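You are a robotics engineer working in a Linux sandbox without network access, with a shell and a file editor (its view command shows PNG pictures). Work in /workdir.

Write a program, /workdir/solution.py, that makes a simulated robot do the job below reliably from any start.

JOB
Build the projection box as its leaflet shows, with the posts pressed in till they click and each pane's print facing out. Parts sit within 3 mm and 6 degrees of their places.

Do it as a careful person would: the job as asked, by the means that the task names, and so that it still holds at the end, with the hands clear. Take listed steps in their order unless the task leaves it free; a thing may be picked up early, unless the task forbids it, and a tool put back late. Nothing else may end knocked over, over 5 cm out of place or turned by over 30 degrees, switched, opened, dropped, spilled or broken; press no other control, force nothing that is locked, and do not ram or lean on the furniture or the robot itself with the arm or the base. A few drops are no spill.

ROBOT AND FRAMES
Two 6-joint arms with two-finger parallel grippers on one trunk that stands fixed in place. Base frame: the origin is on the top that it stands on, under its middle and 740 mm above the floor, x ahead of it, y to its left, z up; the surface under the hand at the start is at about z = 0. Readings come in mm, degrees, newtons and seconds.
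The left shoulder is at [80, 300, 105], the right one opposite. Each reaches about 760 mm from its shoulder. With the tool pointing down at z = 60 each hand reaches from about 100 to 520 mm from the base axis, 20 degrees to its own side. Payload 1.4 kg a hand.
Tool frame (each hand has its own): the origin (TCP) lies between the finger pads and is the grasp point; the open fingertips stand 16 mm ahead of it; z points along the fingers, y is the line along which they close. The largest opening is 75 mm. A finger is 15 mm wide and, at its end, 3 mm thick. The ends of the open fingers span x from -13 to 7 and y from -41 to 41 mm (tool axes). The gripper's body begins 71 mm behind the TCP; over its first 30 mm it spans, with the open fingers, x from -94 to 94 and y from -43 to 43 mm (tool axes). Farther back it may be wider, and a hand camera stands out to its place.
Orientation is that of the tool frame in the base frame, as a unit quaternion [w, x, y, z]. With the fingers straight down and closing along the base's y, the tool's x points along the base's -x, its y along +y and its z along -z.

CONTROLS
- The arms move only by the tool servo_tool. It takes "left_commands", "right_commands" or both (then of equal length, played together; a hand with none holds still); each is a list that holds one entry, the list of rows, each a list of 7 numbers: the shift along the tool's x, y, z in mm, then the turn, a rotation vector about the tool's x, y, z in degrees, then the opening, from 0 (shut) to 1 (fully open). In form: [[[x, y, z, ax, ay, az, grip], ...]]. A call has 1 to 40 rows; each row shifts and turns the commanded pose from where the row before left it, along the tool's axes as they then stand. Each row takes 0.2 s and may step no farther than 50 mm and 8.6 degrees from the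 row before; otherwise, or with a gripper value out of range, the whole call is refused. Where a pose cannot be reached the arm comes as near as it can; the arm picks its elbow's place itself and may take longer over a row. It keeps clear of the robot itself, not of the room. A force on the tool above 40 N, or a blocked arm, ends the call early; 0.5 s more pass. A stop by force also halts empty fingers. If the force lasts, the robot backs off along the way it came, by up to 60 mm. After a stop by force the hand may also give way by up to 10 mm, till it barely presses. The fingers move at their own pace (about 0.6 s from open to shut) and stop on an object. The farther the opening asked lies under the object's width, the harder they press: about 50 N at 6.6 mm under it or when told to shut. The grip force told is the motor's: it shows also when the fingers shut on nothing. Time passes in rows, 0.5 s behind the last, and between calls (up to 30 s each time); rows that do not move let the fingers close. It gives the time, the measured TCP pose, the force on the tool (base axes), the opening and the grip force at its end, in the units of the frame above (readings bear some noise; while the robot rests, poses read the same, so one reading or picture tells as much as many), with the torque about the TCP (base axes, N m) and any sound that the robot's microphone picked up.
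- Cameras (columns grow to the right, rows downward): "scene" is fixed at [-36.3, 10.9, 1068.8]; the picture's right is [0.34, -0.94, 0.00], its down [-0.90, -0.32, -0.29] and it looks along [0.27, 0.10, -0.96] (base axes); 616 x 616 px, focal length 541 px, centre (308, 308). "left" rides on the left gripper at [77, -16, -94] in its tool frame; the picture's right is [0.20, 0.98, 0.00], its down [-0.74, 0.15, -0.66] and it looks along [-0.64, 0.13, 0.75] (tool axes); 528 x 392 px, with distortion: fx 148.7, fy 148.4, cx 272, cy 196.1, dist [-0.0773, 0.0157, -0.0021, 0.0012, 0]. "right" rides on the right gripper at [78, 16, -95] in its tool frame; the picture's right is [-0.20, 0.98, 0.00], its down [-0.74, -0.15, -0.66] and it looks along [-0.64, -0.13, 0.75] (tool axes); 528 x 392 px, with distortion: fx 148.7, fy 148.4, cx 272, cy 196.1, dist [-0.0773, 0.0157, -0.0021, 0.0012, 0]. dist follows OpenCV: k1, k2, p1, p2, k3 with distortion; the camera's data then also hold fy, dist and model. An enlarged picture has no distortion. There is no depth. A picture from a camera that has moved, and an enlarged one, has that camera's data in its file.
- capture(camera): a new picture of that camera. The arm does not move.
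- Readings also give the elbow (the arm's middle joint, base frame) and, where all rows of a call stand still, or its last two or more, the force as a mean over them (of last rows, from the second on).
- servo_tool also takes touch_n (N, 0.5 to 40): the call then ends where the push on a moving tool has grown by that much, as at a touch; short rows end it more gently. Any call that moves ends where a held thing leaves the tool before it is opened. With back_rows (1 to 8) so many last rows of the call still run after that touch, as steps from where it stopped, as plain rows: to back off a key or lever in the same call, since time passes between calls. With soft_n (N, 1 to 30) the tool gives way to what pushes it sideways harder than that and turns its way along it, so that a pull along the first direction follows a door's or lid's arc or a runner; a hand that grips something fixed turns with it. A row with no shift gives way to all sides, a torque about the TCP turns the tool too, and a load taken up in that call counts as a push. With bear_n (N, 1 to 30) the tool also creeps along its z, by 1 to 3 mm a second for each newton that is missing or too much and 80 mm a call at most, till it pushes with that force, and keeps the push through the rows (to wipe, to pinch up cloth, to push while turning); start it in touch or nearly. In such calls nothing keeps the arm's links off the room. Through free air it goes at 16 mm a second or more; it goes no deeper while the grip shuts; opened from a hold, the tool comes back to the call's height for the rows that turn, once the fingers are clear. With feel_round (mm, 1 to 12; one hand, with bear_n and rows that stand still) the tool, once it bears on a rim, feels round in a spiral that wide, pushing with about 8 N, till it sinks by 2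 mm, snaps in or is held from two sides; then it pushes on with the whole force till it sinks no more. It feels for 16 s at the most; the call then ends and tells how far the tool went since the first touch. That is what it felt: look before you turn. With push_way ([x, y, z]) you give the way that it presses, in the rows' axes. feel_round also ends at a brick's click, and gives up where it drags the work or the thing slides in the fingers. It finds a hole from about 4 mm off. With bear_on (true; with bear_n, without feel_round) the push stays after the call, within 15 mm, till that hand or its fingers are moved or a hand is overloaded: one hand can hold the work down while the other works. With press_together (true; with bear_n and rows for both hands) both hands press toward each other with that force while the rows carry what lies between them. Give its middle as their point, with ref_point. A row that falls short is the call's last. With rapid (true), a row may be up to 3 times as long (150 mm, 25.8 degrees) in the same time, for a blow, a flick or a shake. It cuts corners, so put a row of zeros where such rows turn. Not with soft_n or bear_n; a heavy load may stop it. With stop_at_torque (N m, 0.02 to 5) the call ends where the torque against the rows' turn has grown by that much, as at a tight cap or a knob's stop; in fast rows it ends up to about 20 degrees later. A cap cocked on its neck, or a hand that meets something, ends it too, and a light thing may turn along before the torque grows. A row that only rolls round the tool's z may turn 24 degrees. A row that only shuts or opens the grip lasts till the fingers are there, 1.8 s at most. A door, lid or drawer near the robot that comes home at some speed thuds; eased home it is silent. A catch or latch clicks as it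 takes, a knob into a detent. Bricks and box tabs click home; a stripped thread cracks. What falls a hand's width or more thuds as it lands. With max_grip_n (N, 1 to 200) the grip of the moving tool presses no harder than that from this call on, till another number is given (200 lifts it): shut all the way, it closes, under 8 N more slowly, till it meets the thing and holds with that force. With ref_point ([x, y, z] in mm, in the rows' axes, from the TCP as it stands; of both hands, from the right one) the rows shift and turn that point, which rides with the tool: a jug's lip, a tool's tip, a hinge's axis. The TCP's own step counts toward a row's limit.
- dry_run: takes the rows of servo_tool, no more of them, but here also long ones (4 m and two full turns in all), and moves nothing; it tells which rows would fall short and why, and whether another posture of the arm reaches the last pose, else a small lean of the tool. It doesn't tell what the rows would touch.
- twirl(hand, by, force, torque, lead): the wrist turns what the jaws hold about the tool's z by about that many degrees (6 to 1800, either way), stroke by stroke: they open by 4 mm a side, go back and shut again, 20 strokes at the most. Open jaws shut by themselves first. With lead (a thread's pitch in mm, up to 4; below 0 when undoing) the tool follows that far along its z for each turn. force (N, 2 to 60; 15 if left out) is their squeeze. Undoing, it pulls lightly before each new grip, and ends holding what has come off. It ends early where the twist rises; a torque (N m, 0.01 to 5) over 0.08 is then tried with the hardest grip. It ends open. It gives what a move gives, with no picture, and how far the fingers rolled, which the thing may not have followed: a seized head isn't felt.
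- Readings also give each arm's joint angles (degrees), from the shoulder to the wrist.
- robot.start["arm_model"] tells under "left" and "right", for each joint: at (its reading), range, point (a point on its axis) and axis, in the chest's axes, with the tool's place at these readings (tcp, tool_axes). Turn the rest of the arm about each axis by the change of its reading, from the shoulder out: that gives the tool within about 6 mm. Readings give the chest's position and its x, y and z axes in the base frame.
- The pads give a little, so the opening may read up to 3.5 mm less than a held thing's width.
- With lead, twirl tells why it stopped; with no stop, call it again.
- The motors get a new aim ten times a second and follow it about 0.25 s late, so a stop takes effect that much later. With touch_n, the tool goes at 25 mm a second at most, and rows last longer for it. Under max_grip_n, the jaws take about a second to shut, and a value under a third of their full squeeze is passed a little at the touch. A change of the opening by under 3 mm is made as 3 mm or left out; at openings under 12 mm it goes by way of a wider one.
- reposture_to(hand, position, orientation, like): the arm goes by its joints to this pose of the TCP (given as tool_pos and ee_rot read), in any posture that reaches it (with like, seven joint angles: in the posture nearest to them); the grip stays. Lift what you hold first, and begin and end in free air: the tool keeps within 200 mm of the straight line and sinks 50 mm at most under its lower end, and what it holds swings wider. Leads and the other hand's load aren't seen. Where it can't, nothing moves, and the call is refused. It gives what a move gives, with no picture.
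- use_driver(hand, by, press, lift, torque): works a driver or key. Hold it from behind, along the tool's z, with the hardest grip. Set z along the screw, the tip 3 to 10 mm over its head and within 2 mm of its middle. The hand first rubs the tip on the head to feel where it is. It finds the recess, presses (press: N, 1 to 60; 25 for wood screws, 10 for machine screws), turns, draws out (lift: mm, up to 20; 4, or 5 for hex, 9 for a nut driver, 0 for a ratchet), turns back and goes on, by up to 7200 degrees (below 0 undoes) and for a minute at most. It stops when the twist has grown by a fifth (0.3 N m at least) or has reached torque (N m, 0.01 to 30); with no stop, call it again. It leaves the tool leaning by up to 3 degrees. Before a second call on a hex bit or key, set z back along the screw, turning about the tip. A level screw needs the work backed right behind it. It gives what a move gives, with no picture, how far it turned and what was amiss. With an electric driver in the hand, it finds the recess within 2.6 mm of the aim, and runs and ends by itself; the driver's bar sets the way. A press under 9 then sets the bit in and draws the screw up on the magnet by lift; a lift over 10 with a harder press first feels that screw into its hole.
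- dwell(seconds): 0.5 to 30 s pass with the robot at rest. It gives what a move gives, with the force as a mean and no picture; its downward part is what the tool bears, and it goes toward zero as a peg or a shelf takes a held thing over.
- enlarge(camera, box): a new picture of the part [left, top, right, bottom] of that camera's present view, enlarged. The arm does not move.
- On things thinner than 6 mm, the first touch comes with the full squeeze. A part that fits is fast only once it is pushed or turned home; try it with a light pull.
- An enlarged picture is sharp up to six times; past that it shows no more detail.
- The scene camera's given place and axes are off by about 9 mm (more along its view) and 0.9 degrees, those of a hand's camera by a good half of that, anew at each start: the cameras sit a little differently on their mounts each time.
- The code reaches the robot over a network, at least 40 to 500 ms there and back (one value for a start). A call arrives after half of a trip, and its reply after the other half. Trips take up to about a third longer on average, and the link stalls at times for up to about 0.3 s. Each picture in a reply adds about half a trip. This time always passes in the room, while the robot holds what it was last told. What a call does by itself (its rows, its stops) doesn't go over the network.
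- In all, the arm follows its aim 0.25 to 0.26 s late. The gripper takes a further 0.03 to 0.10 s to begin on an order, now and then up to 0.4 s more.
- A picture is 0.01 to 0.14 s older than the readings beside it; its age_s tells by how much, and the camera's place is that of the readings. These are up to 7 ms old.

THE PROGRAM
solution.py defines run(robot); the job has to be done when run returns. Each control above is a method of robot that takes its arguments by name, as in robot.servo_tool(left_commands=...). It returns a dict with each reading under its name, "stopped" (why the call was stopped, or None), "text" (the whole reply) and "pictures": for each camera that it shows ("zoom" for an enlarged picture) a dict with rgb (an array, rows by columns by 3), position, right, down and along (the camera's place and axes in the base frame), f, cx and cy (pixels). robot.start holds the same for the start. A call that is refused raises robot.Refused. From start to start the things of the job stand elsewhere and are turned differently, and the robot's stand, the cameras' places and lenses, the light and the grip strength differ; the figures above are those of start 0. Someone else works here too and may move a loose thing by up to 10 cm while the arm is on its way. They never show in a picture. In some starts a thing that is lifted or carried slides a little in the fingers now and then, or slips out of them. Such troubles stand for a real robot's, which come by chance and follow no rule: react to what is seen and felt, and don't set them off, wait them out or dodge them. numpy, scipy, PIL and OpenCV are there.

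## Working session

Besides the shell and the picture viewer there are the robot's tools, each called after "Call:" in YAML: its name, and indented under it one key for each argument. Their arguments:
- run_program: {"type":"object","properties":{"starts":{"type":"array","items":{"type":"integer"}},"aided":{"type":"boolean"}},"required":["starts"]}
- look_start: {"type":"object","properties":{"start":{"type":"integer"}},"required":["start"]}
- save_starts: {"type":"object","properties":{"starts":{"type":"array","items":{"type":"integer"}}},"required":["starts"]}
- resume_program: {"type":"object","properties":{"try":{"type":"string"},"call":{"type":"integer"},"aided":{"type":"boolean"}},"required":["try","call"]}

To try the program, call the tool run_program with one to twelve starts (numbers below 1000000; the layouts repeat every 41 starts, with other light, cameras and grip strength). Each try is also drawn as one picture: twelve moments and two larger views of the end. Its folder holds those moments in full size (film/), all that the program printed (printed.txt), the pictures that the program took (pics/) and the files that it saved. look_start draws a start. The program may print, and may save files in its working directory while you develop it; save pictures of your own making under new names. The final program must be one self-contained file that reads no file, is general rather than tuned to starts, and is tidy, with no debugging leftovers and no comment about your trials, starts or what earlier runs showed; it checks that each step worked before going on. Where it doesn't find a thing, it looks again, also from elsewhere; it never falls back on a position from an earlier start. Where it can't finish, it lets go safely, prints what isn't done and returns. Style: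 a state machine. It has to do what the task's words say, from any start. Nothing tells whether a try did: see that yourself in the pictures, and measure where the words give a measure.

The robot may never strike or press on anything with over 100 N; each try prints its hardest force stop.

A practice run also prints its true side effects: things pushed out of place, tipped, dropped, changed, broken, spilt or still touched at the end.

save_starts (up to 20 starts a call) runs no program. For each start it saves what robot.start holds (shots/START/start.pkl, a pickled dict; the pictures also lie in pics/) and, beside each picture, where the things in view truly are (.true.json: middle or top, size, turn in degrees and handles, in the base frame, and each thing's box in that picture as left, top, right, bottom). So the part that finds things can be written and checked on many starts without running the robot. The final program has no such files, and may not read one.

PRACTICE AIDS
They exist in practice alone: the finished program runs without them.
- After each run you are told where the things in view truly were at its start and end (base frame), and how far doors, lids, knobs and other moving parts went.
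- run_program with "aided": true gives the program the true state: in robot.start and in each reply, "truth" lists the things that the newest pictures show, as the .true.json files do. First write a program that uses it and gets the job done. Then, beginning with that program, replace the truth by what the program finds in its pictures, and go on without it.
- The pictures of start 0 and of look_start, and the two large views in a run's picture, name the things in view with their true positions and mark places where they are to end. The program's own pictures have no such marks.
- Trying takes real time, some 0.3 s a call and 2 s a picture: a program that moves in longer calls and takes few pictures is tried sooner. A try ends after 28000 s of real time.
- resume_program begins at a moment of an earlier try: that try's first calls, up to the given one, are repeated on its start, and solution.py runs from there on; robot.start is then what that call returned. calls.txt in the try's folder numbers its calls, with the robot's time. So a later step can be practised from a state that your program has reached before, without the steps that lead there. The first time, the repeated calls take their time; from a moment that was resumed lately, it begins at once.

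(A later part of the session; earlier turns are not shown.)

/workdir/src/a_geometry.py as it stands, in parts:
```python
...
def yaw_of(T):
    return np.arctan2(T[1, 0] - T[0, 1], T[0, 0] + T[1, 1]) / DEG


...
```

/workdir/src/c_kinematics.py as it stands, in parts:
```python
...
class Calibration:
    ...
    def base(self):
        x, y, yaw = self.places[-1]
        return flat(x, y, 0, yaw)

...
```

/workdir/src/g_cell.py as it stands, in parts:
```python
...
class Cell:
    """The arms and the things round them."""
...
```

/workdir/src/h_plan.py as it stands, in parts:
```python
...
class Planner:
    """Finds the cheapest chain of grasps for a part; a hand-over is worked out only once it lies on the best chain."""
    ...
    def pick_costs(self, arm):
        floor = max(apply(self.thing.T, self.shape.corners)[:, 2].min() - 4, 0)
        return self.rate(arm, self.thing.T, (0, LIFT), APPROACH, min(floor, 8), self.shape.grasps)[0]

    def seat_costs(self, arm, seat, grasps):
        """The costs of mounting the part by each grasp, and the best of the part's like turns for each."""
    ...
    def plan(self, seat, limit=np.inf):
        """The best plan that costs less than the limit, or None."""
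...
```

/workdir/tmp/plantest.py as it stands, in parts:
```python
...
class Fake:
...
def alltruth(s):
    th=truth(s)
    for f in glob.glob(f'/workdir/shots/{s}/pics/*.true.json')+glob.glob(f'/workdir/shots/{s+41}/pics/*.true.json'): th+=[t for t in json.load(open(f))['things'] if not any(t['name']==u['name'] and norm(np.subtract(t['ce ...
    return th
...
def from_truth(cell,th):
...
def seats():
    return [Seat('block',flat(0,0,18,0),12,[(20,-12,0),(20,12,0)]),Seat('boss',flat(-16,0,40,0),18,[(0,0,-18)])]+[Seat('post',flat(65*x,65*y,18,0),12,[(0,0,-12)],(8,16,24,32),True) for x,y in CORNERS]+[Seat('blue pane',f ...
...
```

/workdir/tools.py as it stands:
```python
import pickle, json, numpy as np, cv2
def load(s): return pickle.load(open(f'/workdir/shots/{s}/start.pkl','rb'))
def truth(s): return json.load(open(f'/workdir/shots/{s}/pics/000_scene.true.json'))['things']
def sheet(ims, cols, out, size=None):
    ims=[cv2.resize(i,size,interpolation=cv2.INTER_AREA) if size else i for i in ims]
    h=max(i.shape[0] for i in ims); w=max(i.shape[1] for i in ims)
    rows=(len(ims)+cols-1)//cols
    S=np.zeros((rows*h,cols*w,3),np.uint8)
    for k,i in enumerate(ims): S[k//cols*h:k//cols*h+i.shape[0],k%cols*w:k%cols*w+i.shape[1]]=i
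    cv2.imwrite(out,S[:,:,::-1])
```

```bash
cd /workdir; cat src/e_space.py src/f_shapes.py
```

```text
# ----------------------------------------------------------------------------- room for the arms

LINK_RADII = np.array([45, 42, 42, 42, 42, 45, 38, 38, 38, 38, 38, 45, 45, 48], float)
FINGER_ROWS = (((-10, -3.5, 3), 12, 4), ((-19, -9, 2), 2, 5.5), ((-29, -15, -1), -12, 8), ((-43, -23, -4), -28, 11),
               ((-82, -57, -32, -8), -52, 16))
TIPS = 18
CLUTTER = 28.0


def hand_spheres(side, width):
    """Spheres (x, y, z, radius) in the tool's frame that cover fingers, gripper and camera; the fingertips come first."""
    fingers = [(x, s * (width / 2 + r), z, r) for xs, z, r in FINGER_ROWS for x in xs for s in (-1, 1)]
    body = [(x, y, -83, 22) for x in (-78, -45, -12) for y in (-26, 0, 26)] + [(-44, 0, z, 35) for z in (-110, -138)]
    camera = [(0, 0, -124, 14), (28, -7 * side, -122, 14), (55, -12 * side, -118, 14), (87, -18 * side, -107, 23)]
    return np.array(fingers + body + camera, float)


def placed(spheres, T):
    centres = apply(T, spheres[:, :3])
    return np.concatenate([centres, np.broadcast_to(spheres[:, 3:], centres.shape[:-1] + (1,))], -1)


def link_spheres(side, q):
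    shoulder, elbow, wrist, centre = np.moveaxis(chain(side, q)[1], -2, 0)
    kink = elbow + about(2, -side * q[..., 0]) @ about(1, q[..., 1] + q[..., 2] - 90) @ (45.0, 0, 60)
    centres = np.stack([shoulder + (elbow - shoulder) * t for t in np.linspace(0, 1, 6)]
                       + [kink + (wrist - kink) * t for t in np.linspace(0, 1, 6)] + [(wrist + centre) / 2, centre], -2)
    return np.concatenate([centres, np.broadcast_to(LINK_RADII[:, None], centres.shape[:-1] + (1,))], -1)


def gap_between(a, b):
    """The least gap between two sets of spheres, or between stacks of such sets."""
    A, B = a[..., :3].astype(np.float32), b[..., :3].astype(np.float32)
    squares = (A * A).sum(-1)[..., :, None] + (B * B).sum(-1)[..., None, :] - 2 * A @ np.swapaxes(B, -1, -2)
    return (np.sqrt(np.maximum(squares, 0)) - a[..., :, None, 3].astype(np.float32) - b[..., None, :, 3].astype(np.float32)).min((-1, -2))


def own_gap(links, hand):
    """How far hand and wrist keep from their own arm."""
    return np.minimum(gap_between(np.concatenate([links[..., 11:, :], hand], -2), links[..., :5, :]) - 8,
                      gap_between(hand, links[..., 5:10, :]) + 5)


def cubes(spheres, scale=0.8):
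    return Boxes(pose(spheres[:, :3]), scale * spheres[:, 3:] * np.ones(3))


class Space:
    """What one arm, with what it holds, can run into: boxes, the other arm's spheres, the table, low clutter and itself."""

    def __init__(self, side, calibration, boxes, other, width, load=np.zeros((0, 4)), floor=CLUTTER):
        self.side, self.calibration, self.boxes, self.other, self.floor = side, calibration, boxes, other, floor
        self.hand = np.r_[hand_spheres(side, width), load]
        self.bare = len(self.hand) - len(load)

    def clearance(self, q):
        q = np.nan_to_num(q, nan=90.0)
        links, hand = link_spheres(self.side, q), placed(self.hand, self.calibration.tool(self.side, q))
        spheres = np.concatenate([links[..., 3:, :], hand], -2)
        low = hand[..., 2] - hand[..., 3]
        gaps = [(self.boxes.distance(spheres[..., :3]) - spheres[..., 3]).min(-1), own_gap(links, hand),
                low[..., :TIPS].min(-1) - self.floor, low[..., TIPS:self.bare].min(-1) - CLUTTER,
                low[..., self.bare:].min(-1, initial=999) - self.floor, (links[..., 5:, 2] - links[..., 5:, 3]).min(-1) - CLUTTER]
        if len(self.other):
            gaps.append(gap_between(spheres, self.other))
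        return np.min(gaps, 0)


class Router:
    """Finds a way between two postures that keeps a margin, except near its ends."""

    WEIGHTS = np.array([7.0, 7.0, 6.0, 4.5, 3.5, 2.2])

    def __init__(self, space, start, goal, margin=25.0):
        self.space, self.ends, self.margin = space, np.array([start, goal]), margin
        self.slack = np.minimum(space.clearance(self.ends), margin) - 1.5

    def length(self, a, b):
        return norm((b - a) * self.WEIGHTS)

    def free(self, a, b):
        """How far the straight way from a to b is free, as a fraction."""
        t = np.linspace(0, 1, int(self.length(a, b) / 14) + 2)
        q = a + (b - a) * t[:, None]
        need = np.minimum((self.slack + 0.12 * self.length(q[:, None], self.ends)).min(1), self.margin)
        bad = self.space.clearance(q) < need
        return t[max(bad.argmax() - 2, 0)] if bad.any() else 1.0

    def route(self, tries=400):
        start, goal = self.ends
        if self.free(start, goal) == 1:
            return [goal]
        trees = [([start], [-1]), ([goal], [-1])]
        for k in range(tries):
            if k % 3:
                q = self.ends[k % 2] + RANDOM.normal(size=6) * RANDOM.choice((60, 150, 300)) / self.WEIGHTS
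            else:
                q = start + (goal - start) * RANDOM.random() + (0, -20, -20, 0, 0, 0) + RANDOM.normal(size=6) * 100 / self.WEIGHTS
            q = np.clip(q, np.maximum(LIMITS[:, 0] + 4, (-110, -60, 10, -80, 10, -114)), LIMITS[:, 1] - 4)
            for turn, (nodes, parents) in enumerate(trees[::1 if k % 2 else -1]):
                near = int(self.length(np.array(nodes), q).argmin())
                part = self.free(nodes[near], q)
                if part == 0:
                    break
                q = nodes[near] + (q - nodes[near]) * part
                nodes.append(q)
                parents.append(near)
                if turn == 1 and part == 1:
                    return self.shortened(self.branch(*trees[0])[::-1] + self.branch(*trees[1])[1:])[1:]
        return None

    @staticmethod
    def branch(nodes, parents):
        k, path = len(nodes) - 1, []
        while k >= 0:
            path.append(nodes[k])
            k = parents[k]
        return path

    def shortened(self, path):
        for _ in range(25):
            if len(path) > 2:
                i, j = np.sort(RANDOM.choice(len(path) - 1, 2, replace=False))
                a, b = (path[k] + (path[k + 1] - path[k]) * RANDOM.random() for k in (i, j))
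                if self.free(a, b) == 1:
                    path = path[:i + 1] + [a, b] + path[j + 1:]
        short, k = [path[0]], 0
        while k < len(path) - 1:
            k = next((j for j in range(len(path) - 1, k + 1, -1) if self.free(path[k], path[j]) == 1), k + 1)
            short.append(path[k])
        return short


# ----------------------------------------------------------------------------- the kit's parts

BASE_TOP, POST_HEIGHT, POST_PLACE = 18.0, 100.0, 65.0
APPROACH, RELEASE = 26.0, 14.0
LIFT, RISE = 45.0, 22.0
CORNERS = list(itertools.product((-1, 1), repeat=2))


class Shape:
    """A kind of part: its edges, its solids, the turns that leave it the same and the ways to hold it."""

    def __init__(self, model, solid, turns=1, face=(0, 0, 0)):
        self.model, self.solid, self.face = model, solid, np.array(face, float)
        self.turns = pose(R=about(2, np.arange(turns) * 360 / turns))
        self.corners = solid.corners()
        self.middle = (self.corners.min(0) + self.corners.max(0)) / 2
        skin = solid.skin(18)
        self.spheres = np.column_stack([skin, np.full(len(skin), 1.0)])
        self.grasps, self.widths, self.costs, self.ways = np.zeros((0, 4, 4)), np.zeros(0), np.zeros(0), np.zeros(0)

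    def clearance(self, G, width):
        hand = np.r_[hand_spheres(1, width), hand_spheres(-1, width)[-3:]]
        return (self.solid.distance(apply(G, hand[:, :3])) - hand[:, 3]).min(-1)

    def pinch(self, points, across, along, pitches, width, cost, turns=(0,), leeway=10):
        """Adds grasps that close across an axis at these points, with the fingers pitched about it.
        A grasp's way is how far the hand backs off to be well clear of the part."""
        backs, ways = np.arange(0, leeway + 1, 2.0), np.arange(30, 81, 5.0)
        for point, pitch, flip in itertools.product(points, pitches, (1, -1)):
            y = flip * np.array(across, float)
            z = rot(np.multiply(across, pitch)) @ along
            R = np.column_stack([np.cross(y, z), y, z])
            options = pose(point - R @ (-3, 0, 3) - backs[:, None] * z, R)
            clear = self.clearance(options, width + 4) > 1.5
            if clear.any():
                G = options[clear.argmax()]
                away = np.minimum(*(self.clearance(G @ backed(ways), w) for w in (0, width + RELEASE))) > 12
                self.grasps = np.r_[self.grasps, pose(R=about(2, turns)) @ G]
                self.widths = np.r_[self.widths, [width] * len(turns)]
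                self.costs = np.r_[self.costs, [cost + 0.05 * backs[clear.argmax()]] * len(turns)]
                self.ways = np.r_[self.ways, [ways[away.argmax() if away.any() else -1]] * len(turns)]


def backed(way):
    return pose(-np.asarray(way, float)[..., None] * EZ)


def base_model():
    model = Model()
    model.rectangle((-99.9, 99.9), (-99.9, 99.9), BASE_TOP - 0.1, BRIGHT, EZ, 5)
    for x, y in np.array(CORNERS) * POST_PLACE:
        model.rectangle((x - 6.35, x + 6.35), (y - 6.35, y + 6.35), BASE_TOP, DARK, EZ)
    model.rectangle((80, 94), (-35, 35), BASE_TOP + 0.6, GREEN, EZ)
    model.rectangle((-35, 35), (-94, -80), BASE_TOP + 0.6, BLUE, EZ)
    for y in (-12, 12):
        model.cylinder(20, y, (19, 29), 3.6, DARK)
        model.circle((20, y, 29), 3.6, DARK, EZ, 1, -1)
    return model


def base_shape():
    return Shape(base_model(), Boxes.spanning((-100, -100, 0), (100, 100, BASE_TOP), (16, -16, BASE_TOP), (24, 16, 30)))


def block_shape():
    model = Model()
    profile = np.array([(-36, 0, 0), (36, 0, 0), (36, 0, 54), (4, 0, 54), (4, 0, 22), (-36, 0, 22)], float)
    faces = [-EZ, EX, EZ, -EX, EZ, -EX]
    for k, (a, b) in enumerate(zip(profile, np.roll(profile, -1, 0))):
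        for s in (-1, 1):
            model.edge(a + 24 * s * EY, b + 24 * s * EY, (faces[k], s * EY), ORANGE)
        model.edge(a - 24 * EY, a + 24 * EY, (faces[k - 1], faces[k]), ORANGE if k != 4 else -1)
    model.circle((-16, 0, 22), 6.25, DARK, EZ)
    model.opaque = Boxes.spanning((-36, -24, 0), (36, 24, 22), (4, -24, 0), (36, 24, 54))
    shape = Shape(model, model.opaque)
    shape.pinch([(20, 0, 39)], EY, -EZ, range(-165, 181, 15), 48, 0.0)
    shape.pinch([(20, 0, 41)], EX, -EZ, range(-105, 106, 15), 32, 0.2)
    shape.pinch([(20, 0, 13), (-20, 0, 11)], EY, -EZ, range(-150, 181, 30), 48, 1.0)
    shape.pinch([(20, 0, 27)], EZ, -EX, range(-120, 121, 30), 54, 1.0)
    return shape


def boss_shape():
    model = Model()
    model.cylinder(0, 0, (0, 21), 14, ORANGE)
    model.circle((0, 0, 21.5), 13.5, ORANGE, EZ, 1, CREASE)
    model.circle((0, 0, 0), 14, ORANGE, -EZ, 1, CREASE)
    model.cylinder(0, 0, (-16.8, 0), 6, ORANGE)
    model.circle((0, 0, -16.8), 6, ORANGE, -EZ, 1, CREASE)
    model.circle((0, 0, -18), 4.8, ORANGE, -EZ, 1, CREASE)
    solid = Boxes([flat(0, 0, 11, a) for a in (0, 60, 120)] + [flat(0, 0, -9, 0)], [(12.2, 7, 11)] * 3 + [(4.5, 4.5, 9)])
    shape, turns = Shape(model, solid, 12), np.arange(0, 180, 30)
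    shape.pinch([(0, 0, 19)], EY, -EZ, range(-60, 61, 15), 28, 0.0, turns)
    shape.pinch([(0, 0, 11)], EY, -EZ, [s * a for a in range(75, 166, 15) for s in (-1, 1)] + [180], 28, 0.2, turns)
    shape.pinch([(0, 0, -13)], EY, EZ, range(-60, 61, 30), 12, 0.6, turns)
    return shape


def post_shape():
    model = Model()
    for x, y in CORNERS:
        lo, hi = np.sort([[1.9 * x, 1.9 * y, 0], [10 * x, 10 * y, POST_HEIGHT - 1.4]], 0)
        model.box(lo, hi, DARK, skip=lambda a, b: min(abs(a[0]), abs(a[1])) < 5 and a[2] != b[2], opaque=False)
    model.opaque += Boxes.spanning((-10, -10, 0), (10, 10, POST_HEIGHT - 1.4))
    model.box((-6, -6, -10.8), (6, 6, 0), DARK, skip=lambda a, b: a[2] == b[2] == 0)
    model.cylinder(0, 0, (POST_HEIGHT, 110.5), 3, CREASE)
    model.circle((0, 0, 112), 1.5, CREASE, EZ)
    model.circle((0, 0, 110.5), 3, CREASE, EZ)
    shape = Shape(model, Boxes.spanning((-10, -10, 0), (10, 10, POST_HEIGHT), (-3, -3, -12), (3, 3, 112)), 4)
    shape.pinch([(0, 0, 85)], EY, -EZ, range(-130, 131, 10), 20, 0.0, (0, 90))
    shape.pinch([(0, 0, 50), (0, 0, 15)], EY, EX, [a + b for a in range(-45, 46, 15) for b in (0, 180)], 20, 0.8, (0, 90))
    return shape


def pane_shape(solid_kind, sheet_kind):
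    model = Model()
    model.outline([(-59.5, 0, 0), (59.5, 0, 0), (59.5, 0, 96), (-59.5, 0, 96)], sheet_kind, trim=1)
    model.box((-40, -3.5, 82), (40, 3.5, 98), solid_kind)
    shape = Shape(model, Boxes.spanning((-59.5, -1.5, 0), (59.5, 1.5, 96), (-40, -3.5, 82), (40, 3.5, 98)), face=EY)
    shape.pinch([(0, 0, 90)], EY, -EZ, range(-80, 81, 5), 7, 0.0)
    shape.pinch([(-28, 0, 90), (28, 0, 90)], EY, -EZ, range(-100, 101, 10), 7, 0.3)
    shape.pinch([(x, 0, z) for x in (-47, 47) for z in (15, 60)], EY, -EZ, range(-150, 181, 30), 3, 1.0, leeway=0)
    return shape


def top_shape():
    model = Model()
    model.rectangle((-79, 79), (-79, 79), 1.5, PALE_YELLOW, trim=4)
    for x, y in np.array(CORNERS) * POST_PLACE:
        model.circle((x, y, 1.5), 3.35, PALE_YELLOW, wall=-1)
    model.box((-28, 40, 3), (28, 50, 21.5), YELLOW)
    model.rectangle((-36, 36), (-24, 24), 3, STROKE)
    model.line((4, -24, 3), (4, 24, 3), EX, STROKE)
    model.circle((-16, 0, 3), 14, STROKE)
    shape = Shape(model, Boxes.spanning((-79, -79, 0), (79, 79, 3), (-28, 40, 3), (28, 50, 21)), face=EZ)
    shape.pinch([(0, 45, 13)], EY, -EZ, range(-70, 71, 10), 10, 0.0)
    shape.pinch([(0, 45, 13)], EX, -EZ, range(-70, 71, 10), 56, 0.4)
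    edges = [(65, 0), (-65, 0), (0, -65), (40, 65), (-40, 65), (65, -40), (-65, -40)]
    shape.pinch([(x, y, 1.5) for x, y in edges], EZ, EX, range(0, 360, 30), 3, 1.0, leeway=0)
    return shape
```

```bash
cd /workdir; cat src/g_cell.py src/h_plan.py; cat dev.py tmp/plantest.py
```

```text
# ----------------------------------------------------------------------------- what stands where

PARK = {1: np.array([-25.0, -35, 95, 60, 90, 0]), -1: np.array([-3.0, -35, 95, 60, 90, 0])}
IN_HAND = spread(3, 0.8, 3, 0.8, 3, 0.8)


class Lost(Trouble):
    """A thing is not where it was thought to be."""


class Thing:
    """A part. Loose, it lies at T with covariance cov; mounted, it has a seat in the base's frame."""

    def __init__(self, name, shape):
        self.name, self.shape = name, shape
        self.T = self.cov = self.seat = None


class Seat:
    """A place on the base: the part's pose there, how deep it sinks in, the points that go in first, and the push it needs."""

    def __init__(self, name, T, depth, entries, forces=(6,), clicks=False):
        self.name, self.T, self.depth, self.entries = name, T, depth, np.array(entries, float)
        self.forces, self.clicks, self.thing = forces, clicks, None


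class Cell:
    """The arms and the things round them."""

    def __init__(self, robot):
        self.robot, start = robot, robot.start
        self.calibration = Calibration({side: inv(read_pose(start, name)) @ camera_pose(start["pictures"][name])
                                        for name, side in SIDES.items()})
        self.arms = [Arm(robot, name, self.calibration) for name in SIDES]
        self.base, post = Thing("base", base_shape()), post_shape()
        self.things = [self.base, Thing("block", block_shape()), Thing("boss", boss_shape()), *(Thing("post", post) for _ in CORNERS),
                       Thing("blue pane", pane_shape(BLUE, PALE_BLUE)), Thing("green pane", pane_shape(GREEN, PALE_GREEN)),
                       Thing("top", top_shape())]
        self.base.seat = np.eye(4)
        self.stand = Boxes.spanning((-60, -55, 0), (55, 55, 800))
        for y in (-300, 300):
            self.stand += Boxes.spanning((10, y - 110, 0), (110, y + 110, 22), (10, y - 50, 0), (110, y + 50, 70))
        self.room = Boxes()

    def other(self, arm):
        return self.arms[arm is self.arms[0]]

    def place_of(self, thing):
        for arm in self.arms:
            if arm.load is thing:
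                return arm.tool @ arm.hold
        return self.calibration.base() @ thing.seat if thing.seat is not None and self.calibration.places else thing.T

    def standing(self, skip):
        held = [arm.load for arm in self.arms]
        places = [(thing, self.place_of(thing)) for thing in self.things if thing not in held and thing not in skip]
        return [(thing, T) for thing, T in places if T is not None]

    def boxes(self, skip=()):
        return sum((thing.shape.solid.at(T) for thing, T in self.standing(skip)), self.stand + self.room)

    def carried(self, arm):
        return np.zeros((0, 4)) if arm.load is None else placed(arm.load.shape.spheres, arm.hold)

    def spheres(self, arm, q=None, width=None, loaded=True):
        """An arm's spheres in a posture; its links are counted thicker, so that the other arm keeps off them."""
        q = arm.q if q is None else q
        hand = np.r_[hand_spheres(arm.side, arm.width if width is None else width), self.carried(arm)[:None if loaded else 0]]
        return np.concatenate([link_spheres(arm.side, q) + (0, 0, 0, 8), placed(hand, self.calibration.tool(arm.side, q))], -2)

    def space(self, arm, width=None, alone=False):
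        other = np.zeros((0, 4)) if alone else self.spheres(self.other(arm))
        return Space(arm.side, self.calibration, self.boxes(), other, max(arm.width, width or 0), self.carried(arm), 18.0)

    def assembly(self):
        model = Model()
        for thing in self.things:
            if thing.seat is not None:
                model.join(thing.shape.model, thing.seat)
        return model

    def screens(self, eye, skip):
        """All that can hide something from an arm's camera, in that camera's frame."""
        other = self.other(eye)
        boxes = cubes(self.spheres(other, loaded=False)) + cubes(np.delete(self.spheres(eye, loaded=False), [-1, -2], 0))
        for thing in self.things:
            if thing not in skip and self.place_of(thing) is not None:
                boxes += thing.shape.model.opaque.at(self.place_of(thing))
        return (boxes + self.stand).at(inv(eye.camera))

    # ------------------------------------------------------------------------- moving about

    def travel(self, arm, q, opening=None):
        """Takes an arm to a posture, clear of everything; the other arm makes room if it has to."""
        if room(q) < 0.5:
            raise Trouble("a pose is out of reach")
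        for _ in range(2):
            space = self.space(arm, opening)
            path = Router(space, arm.q, q).route() if space.clearance(q) > 0 else None
            if path is not None:
                arm.opening = arm.opening if opening is None else opening
                return arm.swing(path, 0.8 if arm.load else 1.0)
            if not self.park(self.other(arm)):
                break
        raise Trouble("no free way for the " + arm.name + " arm")

    def park(self, arm):
        """Tells whether the arm has moved."""
        if abs(arm.q - PARK[arm.side]).max() < 3:
            return False
        path = Router(self.space(arm), arm.q, PARK[arm.side]).route()
        if path is not None:
            arm.swing(path)
        return path is not None

    def postures(self, arm, count=30000):
        """Random postures with the hand over the table, and their cameras' poses."""
        q = RANDOM.uniform((-70, -55, 15, -70, 15, -108), (125, 75, 165, 80, 165, 108), (count, 6))
        T = forward(arm.side, q)
        q = q[(T[:, 2, 3] > 70) & (T[:, 2, 3] < 520) & (T[:, 0, 3] > 80) & (T[:, 0, 3] < 600)]
        return q, self.calibration.tool(arm.side, q) @ arm.mount

    def viewpoint(self, arm, points, distance, dislike=lambda rays: 0.0, skip=(), avoid=np.zeros((0, 4))):
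        """A free posture from which the camera has these points in plain view."""
        q, C = self.postures(arm)
        middle = points.mean(0)
        seen = apply(inv(C), middle[None])[:, 0]
        rays = unit(middle - C[:, :3, 3])
        costs = dislike(rays) + abs(np.log(norm(seen) / distance)) * 2.5 + norm((q - arm.q) * Router.WEIGHTS) / 1200 \
            + np.maximum(np.arccos(unit(seen) @ unit(np.array([0, -0.55, 1]))) / DEG - 14, 0) / 12
        order = np.argsort(costs)[:400]
        space = self.space(arm)
        space.other = np.r_[space.other, avoid]
        order = order[space.clearance(q[order]) > 30][:50]
        screens = sum((thing.shape.model.opaque.at(T) for thing, T in self.standing(skip)),
                      self.stand + cubes(self.spheres(self.other(arm), loaded=False)))
        hand = np.r_[hand_spheres(arm.side, arm.width)[:-2], self.carried(arm) + (0, 0, 0, 8)]
        for k in order:
            own = cubes(placed(hand, C[k] @ inv(arm.mount)))
            costs[k] += 4 * (screens + own).hit(C[k, :3, 3], points, 0.0, 0.97).mean()
        if not len(order):
            raise Trouble("no place to look from")
        return q[order[costs[order].argmin()]]

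    # ------------------------------------------------------------------------- measuring

    def shaken(self, arm, X):
        """What the doubt about the camera's pose adds to the doubt about a thing at X in its frame."""
        return carry(self.calibration.doubt(arm.side, arm.q), inv(X))

    def sight(self, arm, thing, T, cov):
        """Measures a thing that is expected at T, and notes its place."""
        X = inv(arm.camera) @ T
        picture = arm.shoot(apply(X, thing.shape.corners), 14)
        found = fit(thing.shape.model, [picture], [X], cov + self.shaken(arm, X), self.screens(arm, [thing]), tries=2500)
        note("sight", thing.name, arm, picture, thing.shape.model, X, found)
        if found.share < 0.45 or found.count < 25:
            raise Lost("the " + thing.name + " is not where it was")
        thing.T, thing.cov = arm.camera @ found.X, found.error()
        return found

    def in_hand(self, arm, pictures=None, looseness=1.0):
        """Measures how the held part sits in the fingers."""
        thing, X = arm.load, inv(arm.mount) @ arm.hold
        pictures = pictures or [arm.shoot(apply(X, thing.shape.corners), 12)]
        cov = carry(IN_HAND * looseness ** 2, inv(arm.hold))
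        found = fit(thing.shape.model, pictures, [X], cov, self.screens(arm, [thing]), tries=2500)
        note("in hand", thing.name, arm, pictures[0], thing.shape.model, X, found)
        if found.share < 0.4:
            return cov
        arm.hold = arm.mount @ found.X
        return found.error()

    def base_in(self, arm, pictures):
        """The fit of the base, with all that is mounted on it, in an arm's pictures."""
        X, model = inv(arm.camera) @ self.calibration.base(), self.assembly()
        cov = self.shaken(arm, X) + spread(2, 2, 0.3, 0.1, 0.1, 0.8)
        found = fit(model, pictures, [X], cov, self.screens(arm, [t for t in self.things if t.seat is not None]), tries=2000)
        note("base", "", arm, pictures[0], model, X, found)
        if found.share < 0.5 or found.count < 60:
            raise Lost("the base is not where it was")
        return found

    def pictures_of(self, arm, thing, Z, seat, close):
        """The base and a part at Z in one picture; if close, a second one of where the two meet."""
        X = inv(arm.camera) @ self.calibration.base()
        pictures = [arm.shoot(apply(X, np.r_[self.base.shape.corners, apply(Z, thing.shape.corners)]), 8)]
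        if close:
            entries = apply(raised(seat.T, seat.depth), seat.entries)
            pictures.append(arm.shoot(apply(X, (entries[:, None] + 24 * np.r_[np.eye(3), -np.eye(3)]).reshape(-1, 3)), 0))
        return pictures

    def over_base(self, arm, thing, Z, cov, seat, close=True):
        """Measures a part that is expected at Z in the base's frame. Gives None if it does not show there."""
        pictures = self.pictures_of(arm, thing, Z, seat, close)
        base = self.base_in(arm, pictures)
        X = base.X @ Z
        found = fit(thing.shape.model, pictures, [X], cov, self.screens(arm, [thing]), tries=2500)
        note("over base", thing.name, arm, pictures[-1], thing.shape.model, X, found)
        if found.share < 0.4 or found.count < 25:
            return None
        return inv(base.X) @ found.X, found.error()


# ----------------------------------------------------------------------------- choosing grasps and hand-overs

HAND_OVER_COST = 2.5


def tightness(value, least, scale):
    return np.where(value > least, 2.0 * np.exp(-(np.maximum(value, least) - least) / scale), np.inf)


class Plan:
    """The hands and grasps by which a part passes from where it is to its seat; the meetings are its poses at the hand-overs."""

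    def __init__(self, thing, seat, cost, holds, meetings, turn):
        self.thing, self.seat, self.cost, self.holds, self.meetings, self.turn = thing, seat, cost, holds, meetings, turn


class Planner:
    """Finds the cheapest chain of grasps for a part; a hand-over is worked out only once it lies on the best chain."""

    def __init__(self, cell, thing):
        self.cell, self.thing, self.shape = cell, thing, thing.shape
        self.boxes = cell.boxes([thing])
        self.meetings, self.pools = {}, {}

    def space(self, arm, width, other=np.zeros((0, 4)), floor=0.0, load=np.zeros((0, 4))):
        return Space(arm.side, self.cell.calibration, self.boxes, other, min(width, OPENING), load, floor)

    def rate(self, arm, T, heights, spare, floor, grasps):
        """The costs of holding the part by these grasps at heights over T, and of coming to it or leaving it at T."""
        shape = self.shape
        tools = [raised(T, h) @ grasps for h in heights] + [T @ grasps @ backed(shape.ways * f) for f in (0.5, 1)]
        q = arm.readings(np.stack(tools, 1))
        costs = tightness(room(q).min(1), 3, 4)
        for width in np.unique(shape.widths):
            some = np.isfinite(costs) & (shape.widths == width)
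            if some.any():
                costs[some] += tightness(self.space(arm, width + spare, floor=floor).clearance(q[some]).min(1), 1.5, 4)
        return costs + shape.costs, q

    def pick_costs(self, arm):
        floor = max(apply(self.thing.T, self.shape.corners)[:, 2].min() - 4, 0)
        return self.rate(arm, self.thing.T, (0, LIFT), APPROACH, min(floor, 8), self.shape.grasps)[0]

    def seat_costs(self, arm, seat, grasps):
        """The costs of mounting the part by each grasp, and the best of the part's like turns for each."""
        costs = []
        for turn in self.shape.turns:
            T = self.cell.calibration.base() @ seat.T @ turn
            cost, q = self.rate(arm, T, (0, seat.depth / 2, seat.depth + RISE), RELEASE, 0.0, grasps)
            cost += 0.012 * np.arccos(np.clip(-grasps[:, 2, 2], -1, 1)) / DEG + 3 * (self.shape.costs > 0.9)
            some = np.isfinite(cost)
            if seat.clicks and some.any():
                aims = pressing(arm.side, q[some, 0], inv(grasps[some])[:, :3, 3], seat.forces[-1])
                hand = placed(hand_spheres(arm.side, 20), forward(arm.side, aims))
                cost[some] += tightness(room(aims), 0, 2) + tightness(own_gap(link_spheres(arm.side, aims), hand), 5, 5)
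            costs.append(cost)
        return np.min(costs, 0), np.argmin(costs, 0)

    def pass_costs(self, giver, grasps):
        """A first guess of the cost of a hand-over from each grasp to each other one."""
        shape, count = self.shape, len(grasps)
        hands = [np.array([placed(hand_spheres(side, w + RELEASE)[::1], G) for G, w in zip(all_grasps, shape.widths)])
                 for side, all_grasps in ((giver.side, grasps), (-giver.side, shape.grasps))]
        facing = grasps[:, :3, 2] @ shape.grasps[:, :3, 2].T
        gaps = np.zeros((count, count))
        for k, row in enumerate(facing < 0.65):
            if row.any():
                gaps[k, row] = gap_between(hands[1][row], hands[0][k])
        return HAND_OVER_COST + tightness(gaps, 6, 6) + 0.8 * abs(facing + 0.3) + shape.costs

    def meeting(self, giver, G, k):
        """The cost of passing the part from the giver's grasp G to the other hand's grasp k, and the part's pose for it."""
        taker, shape, calibration = self.cell.other(giver), self.shape, self.cell.calibration
        if giver.side not in self.pools:
            q = RANDOM.uniform((0, -45, 25, -75, 15, -105), (100, 50, 160, 75, 165, 105), (60000, 6))
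            near = abs(forward(giver.side, q)[:, :3, 3] - (330, 0, 300)) < (110, 190, 100)
            q = q[near.all(1)][:5000]
            self.pools[giver.side] = q, calibration.tool(giver.side, q)
        q, tools = self.pools[giver.side]
        across = inv(G) @ shape.grasps[k]
        rough = room(inverse(taker.side, tools @ across) - calibration.values[taker.side][:6])
        best = np.argsort(-np.minimum(rough, room(q)))[:12]
        best = best[rough[best] > 5]
        ways = np.array([0, 0.5, 1])
        coming = taker.readings((tools[best] @ across)[:, None] @ backed(ways * (shape.ways[k] + 10)))
        leaving = giver.readings(tools[best][:, None] @ backed(ways * 50))
        costs = tightness(np.minimum(room(coming), room(leaving)).min(1), 4, 5)
        width = min(shape.widths[k] + APPROACH, OPENING)
        for n in np.flatnonzero(np.isfinite(costs)):
            T = tools[best[n]] @ inv(G)
            held = self.cell.spheres(giver, leaving[n, 0], 20, False), self.cell.spheres(taker, coming[n, 0], width, False)
            close = min(self.space(taker, width, held[0]).clearance(coming[n]).min(), self.space(giver, 30, held[1]).clearance(leaving[n]).min())
            wide = min(self.space(taker, width, floor=120).clearance(coming[n]).min(), self.space(giver, 30, floor=120).clearance(leaving[n]).min(),
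                       self.boxes.distance(apply(T, shape.corners)).min())
            costs[n] += tightness(close, 5, 6) + tightness(wide, 22, 10)
        if not np.isfinite(costs).any():
            return np.inf, None
        return costs.min(), tools[best[costs.argmin()]] @ inv(G)

    def plan(self, seat, limit=np.inf):
        """The best plan that costs less than the limit, or None."""
        cell, shape = self.cell, self.shape
        holder = next((arm for arm in cell.arms if arm.load is self.thing), None)
        grasps = [shape.grasps.copy() for _ in cell.arms]
        starts = [np.full(len(shape.grasps), np.inf) if holder else self.pick_costs(arm) for arm in cell.arms]
        if holder:
            grasps[cell.arms.index(holder)][holder.grasp] = inv(holder.hold)
            starts[cell.arms.index(holder)][holder.grasp] = 0.0
        ends, turns = zip(*(self.seat_costs(arm, seat, G) for arm, G in zip(cell.arms, grasps)))
        passes = None
        for _ in range(500):
            cost, holds = self.cheapest(starts, passes, ends)
            if passes is None and min(cost, limit) > np.min(starts) + np.min(ends) + HAND_OVER_COST:
                passes = [self.pass_costs(arm, G) for arm, G in zip(cell.arms, grasps)]
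                continue
            if not cost < limit:
                return None
            links = [(a, i, k) for (a, i), (_, k) in zip(holds, holds[1:])]
            fresh = [link for link in links if link not in self.meetings]
            if not fresh:
                a, k = holds[-1]
                return Plan(self.thing, seat, cost, [(cell.arms[a], k) for a, k in holds],
                            [self.meetings[link][1] for link in links], shape.turns[turns[a][k]])
            for a, i, k in fresh:
                self.meetings[a, i, k] = self.meeting(cell.arms[a], grasps[a][i], k)
                passes[a][i, k] += max(self.meetings[a, i, k][0] - 1.5, 0)
        return None

    @staticmethod
    def cheapest(starts, passes, ends):
        """The cheapest chain of (arm, grasp) with at most three hand-overs."""
        best = np.inf, []
        for first in (0, 1):
            arm, costs, trail = first, starts[first], []
            for _ in range(4 if passes else 1):
                k = int((costs + ends[arm]).argmin())
                if costs[k] + ends[arm][k] < best[0]:
                    holds = [(arm, k)]
                    for before in trail[::-1]:
                        holds.insert(0, (1 - holds[0][0], int(before[holds[0][1]])))
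                    best = costs[k] + ends[arm][k], holds
                if passes:
                    table = costs[:, None] + passes[arm]
                    trail.append(table.argmin(0))
                    arm, costs = 1 - arm, table.min(0)
        return best
import glob, pickle, json, time, sys, os
for _f in sorted(glob.glob('/workdir/src/*.py')): exec(compile(open(_f).read(),_f,'exec'))
from tools import sheet, load, truth
np.set_printoptions(precision=2,suppress=True,linewidth=170)
def campose(p):
    u,_,v=np.linalg.svd(np.array([p['right'],p['down'],p['along']],float).T); return pose(p['position'],u@v)
def overlay(pic,items,scale=2,blockers=None):
    im=cv2.resize(pic.rgb,None,fx=scale,fy=scale,interpolation=cv2.INTER_CUBIC)
    for model,X in items:
        e=Edges(model.visible(inv(X)[:3,3],blockers and blockers.at(inv(X))),pic,X,4.0)
        if not len(e.P): continue
        pl,st=e.peaks(2.5); ok=((abs(pl)<1.3)&(st>.3)).any(1)
        for u,o in zip(e.uv,ok):
            cv2.circle(im,tuple(int(v*16) for v in (u+.5)*scale-.5),int(9*scale),(0,255,0) if o else (255,0,255),-1,cv2.LINE_AA,4)
    return im
import sys; sys.path.insert(0,'/workdir')
from dev import *
def note(*a): pass
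class Fake:
    def __init__(s,k): s.start=load(k)
def alltruth(s):
    th=truth(s)
    for f in glob.glob(f'/workdir/shots/{s}/pics/*.true.json')+glob.glob(f'/workdir/shots/{s+41}/pics/*.true.json'): th+=[t for t in json.load(open(f))['things'] if not any(t['name']==u['name'] and norm(np.subtract(t['centre'],u['centre']))<10 for u in th)]
    return th
NAMES={'base':'projection base','block':'orange step block','boss':'orange round boss','post':'grooved post','blue pane':'blue pane','green pane':'green pane','top':'yellow pane'}
def from_truth(cell,th):
    th=list(th)
    for t in cell.things:
        c=[u for u in th if u['name']==NAMES[t.name]]
        if not c: continue
        u=c[0]; th.remove(u); T=flat(*u['centre'],u['yaw'])
        if t.name=='boss' and u['tilt']>45: T=T@pose(R=about(1,u['tilt']))
        t.T=T@pose(-t.shape.middle); t.cov=carry(spread(4,4,3,*[1+u['tilt']*.7]*2,2),pose(t.shape.middle))
    cell.calibration.new_place(cell.base.T)
    lf=([u for u in th if 'leaflet' in u['name']]+[dict(centre=[600,0,0],yaw=-90)])[0]; Lf=flat(lf['centre'][0]-96.5,lf['centre'][1],0,lf['yaw']+90)
    rb=min(t['centre'][1] for t in th if t['name']=='parts board')
    cell.room=Boxes([Lf@pose((64,0,146),about(1,31.5))],[(4,215,155)])+Boxes.spanning((Lf[0,3]+185,-900,0),(1000,900,900),(-500,-1200,0),(1000,min(rb-270,-400),900))
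def seats():
    return [Seat('block',flat(0,0,18,0),12,[(20,-12,0),(20,12,0)]),Seat('boss',flat(-16,0,40,0),18,[(0,0,-18)])]+[Seat('post',flat(65*x,65*y,18,0),12,[(0,0,-12)],(8,16,24,32),True) for x,y in CORNERS]+[Seat('blue pane',flat(0,-65,18,0),100,[(-59,0,0),(59,0,0)]),Seat('green pane',flat(65,0,18,90),100,[(-59,0,0),(59,0,0)]),Seat('top',flat(0,0,118,0),12,[(65*x,65*y,0) for x,y in CORNERS])]
if __name__=='__main__':
  for s in map(int,sys.argv[1:]):
    cell=Cell(Fake(s)); from_truth(cell,alltruth(s)); line='%2d'%s
    for seat in seats():
        t0=time.time(); best=None
        for t in cell.things:
            if t.name==seat.name and t.seat is None and t.T is not None:
                best=Planner(cell,t).plan(seat,best.cost if best else np.inf) or best
        if best is None: line+=' %s:NONE'%seat.name[:2]; t=[t for t in cell.things if t.name==seat.name and t.seat is None][0]; t.seat=seat.T; continue
        line+=' %s:%s%.1f'%(seat.name[:2],''.join(a.name[0].upper() for a,k in best.holds),best.cost)+('(%ds)'%(time.time()-t0) if time.time()-t0>3 else '')
        best.thing.seat=seat.T
    print(line,flush=True)
```

```bash
cd /workdir; time python3 tmp/plantest.py 0 1 2 3; cat exp.py | head -120; ls; ls runs | tail -5
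```

```text
 0 bl:L0.5 bo:L1.9 po:R0.7 po:L0.5 po:R0.7 po:LRL6.2 bl:R0.5 gr:LRL9.0 to:L2.3
 1 bl:L0.5 bo:NONE po:R1.3 po:L1.1 po:R0.6 po:LRL6.2 bl:L0.4 gr:RLR7.3 to:L1.5
 2 bl:L0.5 bo:L0.8 po:L0.4 po:L0.4 po:L0.5 po:L2.0 bl:LRL7.0 gr:LRL7.1 to:L1.2
 3 bl:L0.3 bo:L2.4 po:R0.7 po:L0.5 po:R0.6 po:R2.4 bl:L0.7 gr:NONE to:L2.3
from dev import *
BASE=Model(); H=18
BASE.rectangle((-100,100),(-100,100),H,BRIGHT,EZ,5)
for x,y in itertools.product((-65,65),repeat=2): BASE.rectangle((x-6.25,x+6.25),(y-6.25,y+6.25),H,DARK,EZ)
BASE.rectangle((80,94),(-35,35),H,GREEN,EZ); BASE.rectangle((-35,35),(-94,-80),H,BLUE,EZ)
PARK=np.array([-10,-30,100,60,90,0.])
def find(r,name): return [t for t in r['truth'] if t['name']==name]
def setup(robot,n=6):
    st=robot.start
    cal=Calibration({s:inv(read_pose(st,h))@camera_pose(st['pictures'][h]) for h,s in SIDES.items()})
    A={h:Arm(robot,h,cal) for h in SIDES}
    b=find(st,'projection base')[0]; B0=flat(*b['centre'][:2],0,b['yaw']); cal.new_place(B0); X=B0[:3,3]+18*EZ
    for a in A.values():
        a.glide(moved(a.tool,(0,0,80),(0,-30,0)),20); a.swing(PARK)
    rng=np.random.default_rng(1)
    for h,a in A.items():
        k=0
        while k<n:
            q=np.array([rng.uniform(-20,85),rng.uniform(-45,45),rng.uniform(50,140),rng.uniform(-10,83),rng.uniform(45,135),rng.uniform(-110,110)*(k>0)])
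            T,L=chain(a.side,q); C=T@a.mount; Xc=apply(inv(C),X)
            if T[2,3]<175 or C[2,3]<200 or L[3,2]<230 or max(T[0,3],C[0,3],L[3,0])>450 or T[0,3]<170 or C[0,3]<150: continue
            if not(Xc[2]>100 and abs(Xc[0]/Xc[2])<.9 and -1<Xc[1]/Xc[2]<-.15): continue
            d=C[:3,3]-X
            if norm(d)>380 or d[2]<.6*norm(d): continue
            P=forward(a.side,a.q+(q-a.q)*np.linspace(0,1,8)[:,None])
            if min(P[:,2,3].min(),(P@a.mount)[:,2,3].min()-25)<160: continue
            a.swing(q); X0=inv(a.camera)@cal.base()
            p=a.shoot(apply(X0,BASE.rows[::20,:3]),25 if k==0 else 10)
            f=fit(BASE,[p],[X0],carry(cal.doubt(a.side,a.q),inv(X0))+spread(3,3,.1,.1,.1,1.5),tries=3000)
            print(h,k,f.share,twist(inv(X0)@f.X))
            if f.share>.7: cal.learn(a.side,a.q,a.push,f); k+=1
        a.swing(PARK)
    return cal,A['left'],A['right'],cal.base()@inv(B0)
def save(name,o): pickle.dump(o,open('/workdir/tmp/'+name+'.pkl','wb'))
def restore(robot,name):
    cal,st,W=pickle.load(open('/workdir/tmp/'+name+'.pkl','rb')); A=[]
    for h in SIDES:
        a=Arm.__new__(Arm); a.__dict__.update(st[h]); a.robot=robot; a.calibration=cal; A.append(a)
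    return cal,A[0],A[1],W
def store(name,cal,L,R,W):
    save(name,(cal,{a.name:{k:v for k,v in a.__dict__.items() if k not in('robot','calibration')} for a in (L,R)},W))
def grasp_rot(az,pitch,roll=0): return about(2,az)@about(1,-pitch)@DOWN@about(2,roll)
LOG=[]
_drive=Arm.drive
def _logged(self,aims,grip=None,**o):
    s=_drive(self,aims,grip,**o)
    LOG.append((self.side,self.aim.copy(),self.q.copy(),self.force.copy(),np.array(self.reply[self.name+'_wrist_torque']),s))
    return s
Arm.drive=_logged
def true_pose(r,name,W,near=None):
    c=find(r,name)
    if near is not None: c=sorted(c,key=lambda t:norm(np.array(t['centre'][:2])-near[:2]))
    return W@flat(*c[0]['centre'],c[0]['yaw'])
def view_pose(arm,X,eye,rng=np.random.default_rng(0),low=150):
    """readings that put the camera near eye with X in its free view"""
    n=40000
    q=rng.uniform([-60,-50,20,-80,10,-110],[110,80,170,83,170,110],(n,6))
    def cost(q):
        T,Lk=chain(arm.side,q); C=T@arm.mount; Xc=apply(inv(C),np.array(X)[None])[:,0]; u=Xc[:,:2]/np.maximum(Xc[:,2:],1)
        tip=T[:,:3,3]
        return norm(C[:,:3,3]-eye)+100*np.maximum(abs(u[:,0])-.7,0)+200*np.maximum(abs(u[:,1]+.6)-.3,0)+300*(Xc[:,2]<20)+3*np.maximum(low-np.minimum(tip[:,2],Lk[:,3,2]-60),0)+3*np.maximum(80-norm(tip-X),0)+20*np.maximum(5-room(q),0)
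    for s in (10,5,2,1):
        b=q[np.argsort(cost(q))[:20]]; q=np.r_[b,b[rng.integers(20,size=3000)]+rng.normal(size=(3000,6))*s]
    c=cost(q); return q[c.argmin()]
def zoom(arm,X,r):
    X=np.array(X,float); return arm.shoot(apply(inv(arm.camera),X+r*np.r_[np.eye(3),-np.eye(3)]),0)
def post_model():
    m=Model(); g=1.9; L=100; c=1.4; t=6; tl=12; tc=1.2
    for sx,sy in itertools.product((-1,1),repeat=2):
        lo,hi=np.sort([[sx*g,sy*g,0],[sx*10,sy*10,L-c]],0)
        m.box(lo,hi,DARK,skip=lambda a,b:(min(abs(a[0]),abs(a[1]))<5 and a[2]!=b[2]))
    m.opaque+=Boxes.spanning((-10,-10,0),(10,10,L-c))
    m.box((-t,-t,-tl+tc),(t,t,0),DARK,skip=lambda a,b:a[2]==b[2]==0)
    m.cylinder(0,0,(L,110.5),3,CREASE); m.circle((0,0,112),1.5,CREASE,EZ); m.circle((0,0,110.5),3,CREASE,EZ)
    return m
POST=post_model()
def wjac(side,q):
    T=forward(side,q); J=jacobian(side,q); return np.r_[T[:3,:3]@J[:3],T[:3,:3]@J[3:]]
def torques(side,q,F,M):
    J=wjac(side,q); return J[:3].T@F/1000/DEG+J[3:].T@M
__pycache__
dev.py
dims.py
exp.py
old
pics
pm.py
runs
shots
solution.py
src
start0
tmp
tools.py
024_start2
025_start2
026_start2
027_start2
028_start2
real	0m18.897s
user	0m18.185s
sys	0m0.729s
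```

```bash
cd /workdir; cat > tmp/pt2.py <<'E'
from plantest import *
for s in map(int,sys.argv[1:]):
    cell=Cell(Fake(s)); from_truth(cell,alltruth(s)); print('layout',s,'base',cell.base.T[:2,3],yaw_of(cell.base.T))
    for seat in seats():
        best=None; line=''
        for t in cell.things:
            if t.name==seat.name and t.seat is None and t.T is not None:
                P=Planner(cell,t)
                line+=' [%d,%d] pick %s'%(*t.T[:2,3],np.array([P.pick_costs(a).min() for a in cell.arms]))
                best=P.plan(seat,best.cost if best else np.inf) or best
        ends=[P.seat_costs(a,seat,P.shape.grasps)[0] for a in cell.arms]
        print(' ',seat.name,(cell.base.T@seat.T)[:2,3].round(),'seat',np.array([e.min() for e in ends]),[int(np.isfinite(e).sum()) for e in ends],line,best and ([(a.name[0],k) for a,k in best.holds],round(best.cost,1)))
        (best.thing if best else [t for t in cell.things if t.name==seat.name and t.seat is None][0]).seat=seat.T
E
cd tmp; python3 pt2.py 0 2
```

```text
layout 0 base [217. 118.] -81.0
  block [217. 118.] seat [0.07 0.21] [10, 5]  [189,394] pick [0.17  inf] ([('l', 22)], np.float64(0.5))
  boss [214. 134.] seat [1.56 1.13] [24, 12]  [326,329] pick [ 0. inf] ([('l', 91)], np.float64(1.9))
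  post [143. 172.] seat [3.69 0.39] [4, 32]  [225,-101] pick [0.   0.05] [220,-161] pick [0.01 0.18] [214,-221] pick [ inf 0.37] [209,-281] pick [inf 1.3] ([('r', 62)], np.float64(0.7))
  post [271. 192.] seat [0.3  0.48] [68, 24]  [220,-161] pick [0.   0.18] [214,-221] pick [0.01 0.37] [209,-281] pick [inf 1.3] ([('l', 40)], np.float64(0.5))
  post [163.  44.] seat [0.26 0.26] [12, 28]  [214,-221] pick [0.   0.37] [209,-281] pick [0.11 1.3 ] ([('r', 41)], np.float64(0.7))
  post [291.  64.] seat [0.27 0.37] [20, 16]  [209,-281] pick [0.  1.3] ([('l', 32), ('r', 175), ('l', 45)], np.float64(6.2))
  blue pane [153. 108.] seat [0.89 0.44] [6, 15]  [306,-189] pick [0.   0.05] ([('r', 47)], np.float64(0.5))
  green pane [227.  54.] seat [2.52 2.13] [1, 1]  [391,-197] pick [0.   0.05] ([('l', 12), ('r', 135), ('l', 104)], np.float64(9.0))
  top [217. 118.] seat [0.74 0.8 ] [12, 7]  [346,542] pick [0.58  inf] ([('l', 34)], np.float64(2.3))
layout 2 base [281. 103.] 101.0
  block [281. 103.] seat [0.08 0.38] [12, 6]  [197,561] pick [ 0. inf] ([('l', 59)], np.float64(0.5))
  boss [284.  87.] seat [0.73 1.55] [24, 24]  [203,419] pick [0.01  inf] ([('l', 55)], np.float64(0.8))
  post [357.  52.] seat [0.29 0.37] [44, 32]  [227,-110] pick [0.   0.04] [215,-169] pick [0.01 0.17] [203,-228] pick [ inf 0.69] [191,-287] pick [ inf 2.22] ([('l', 40)], np.float64(0.4))
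  post [230.  27.] seat [0.25 0.28] [28, 20]  [215,-169] pick [0.   0.17] [203,-228] pick [0.01 0.69] [191,-287] pick [ inf 2.22] ([('l', 40)], np.float64(0.4))
  post [332. 179.] seat [0.27 0.6 ] [72, 16]  [203,-228] pick [0.   0.69] [191,-287] pick [0.11 2.22] ([('l', 36)], np.float64(0.5))
  post [205. 154.] seat [0.59 0.71] [48, 8]  [191,-287] pick [0.   2.22] ([('l', 32)], np.float64(2.0))
  blue pane [345. 115.] seat [0.55 0.66] [15, 7]  [298,-206] pick [0.   0.04] ([('l', 8), ('r', 144), ('l', 49)], np.float64(7.0))
  green pane [269. 167.] seat [0.65  inf] [14, 0]  [381,-223] pick [0.01 0.04] ([('l', 8), ('r', 145), ('l', 53)], np.float64(7.1))
  top [281. 103.] seat [0.69 0.77] [10, 10]  [425,476] pick [0.46  inf] ([('l', 14)], np.float64(1.2))
```

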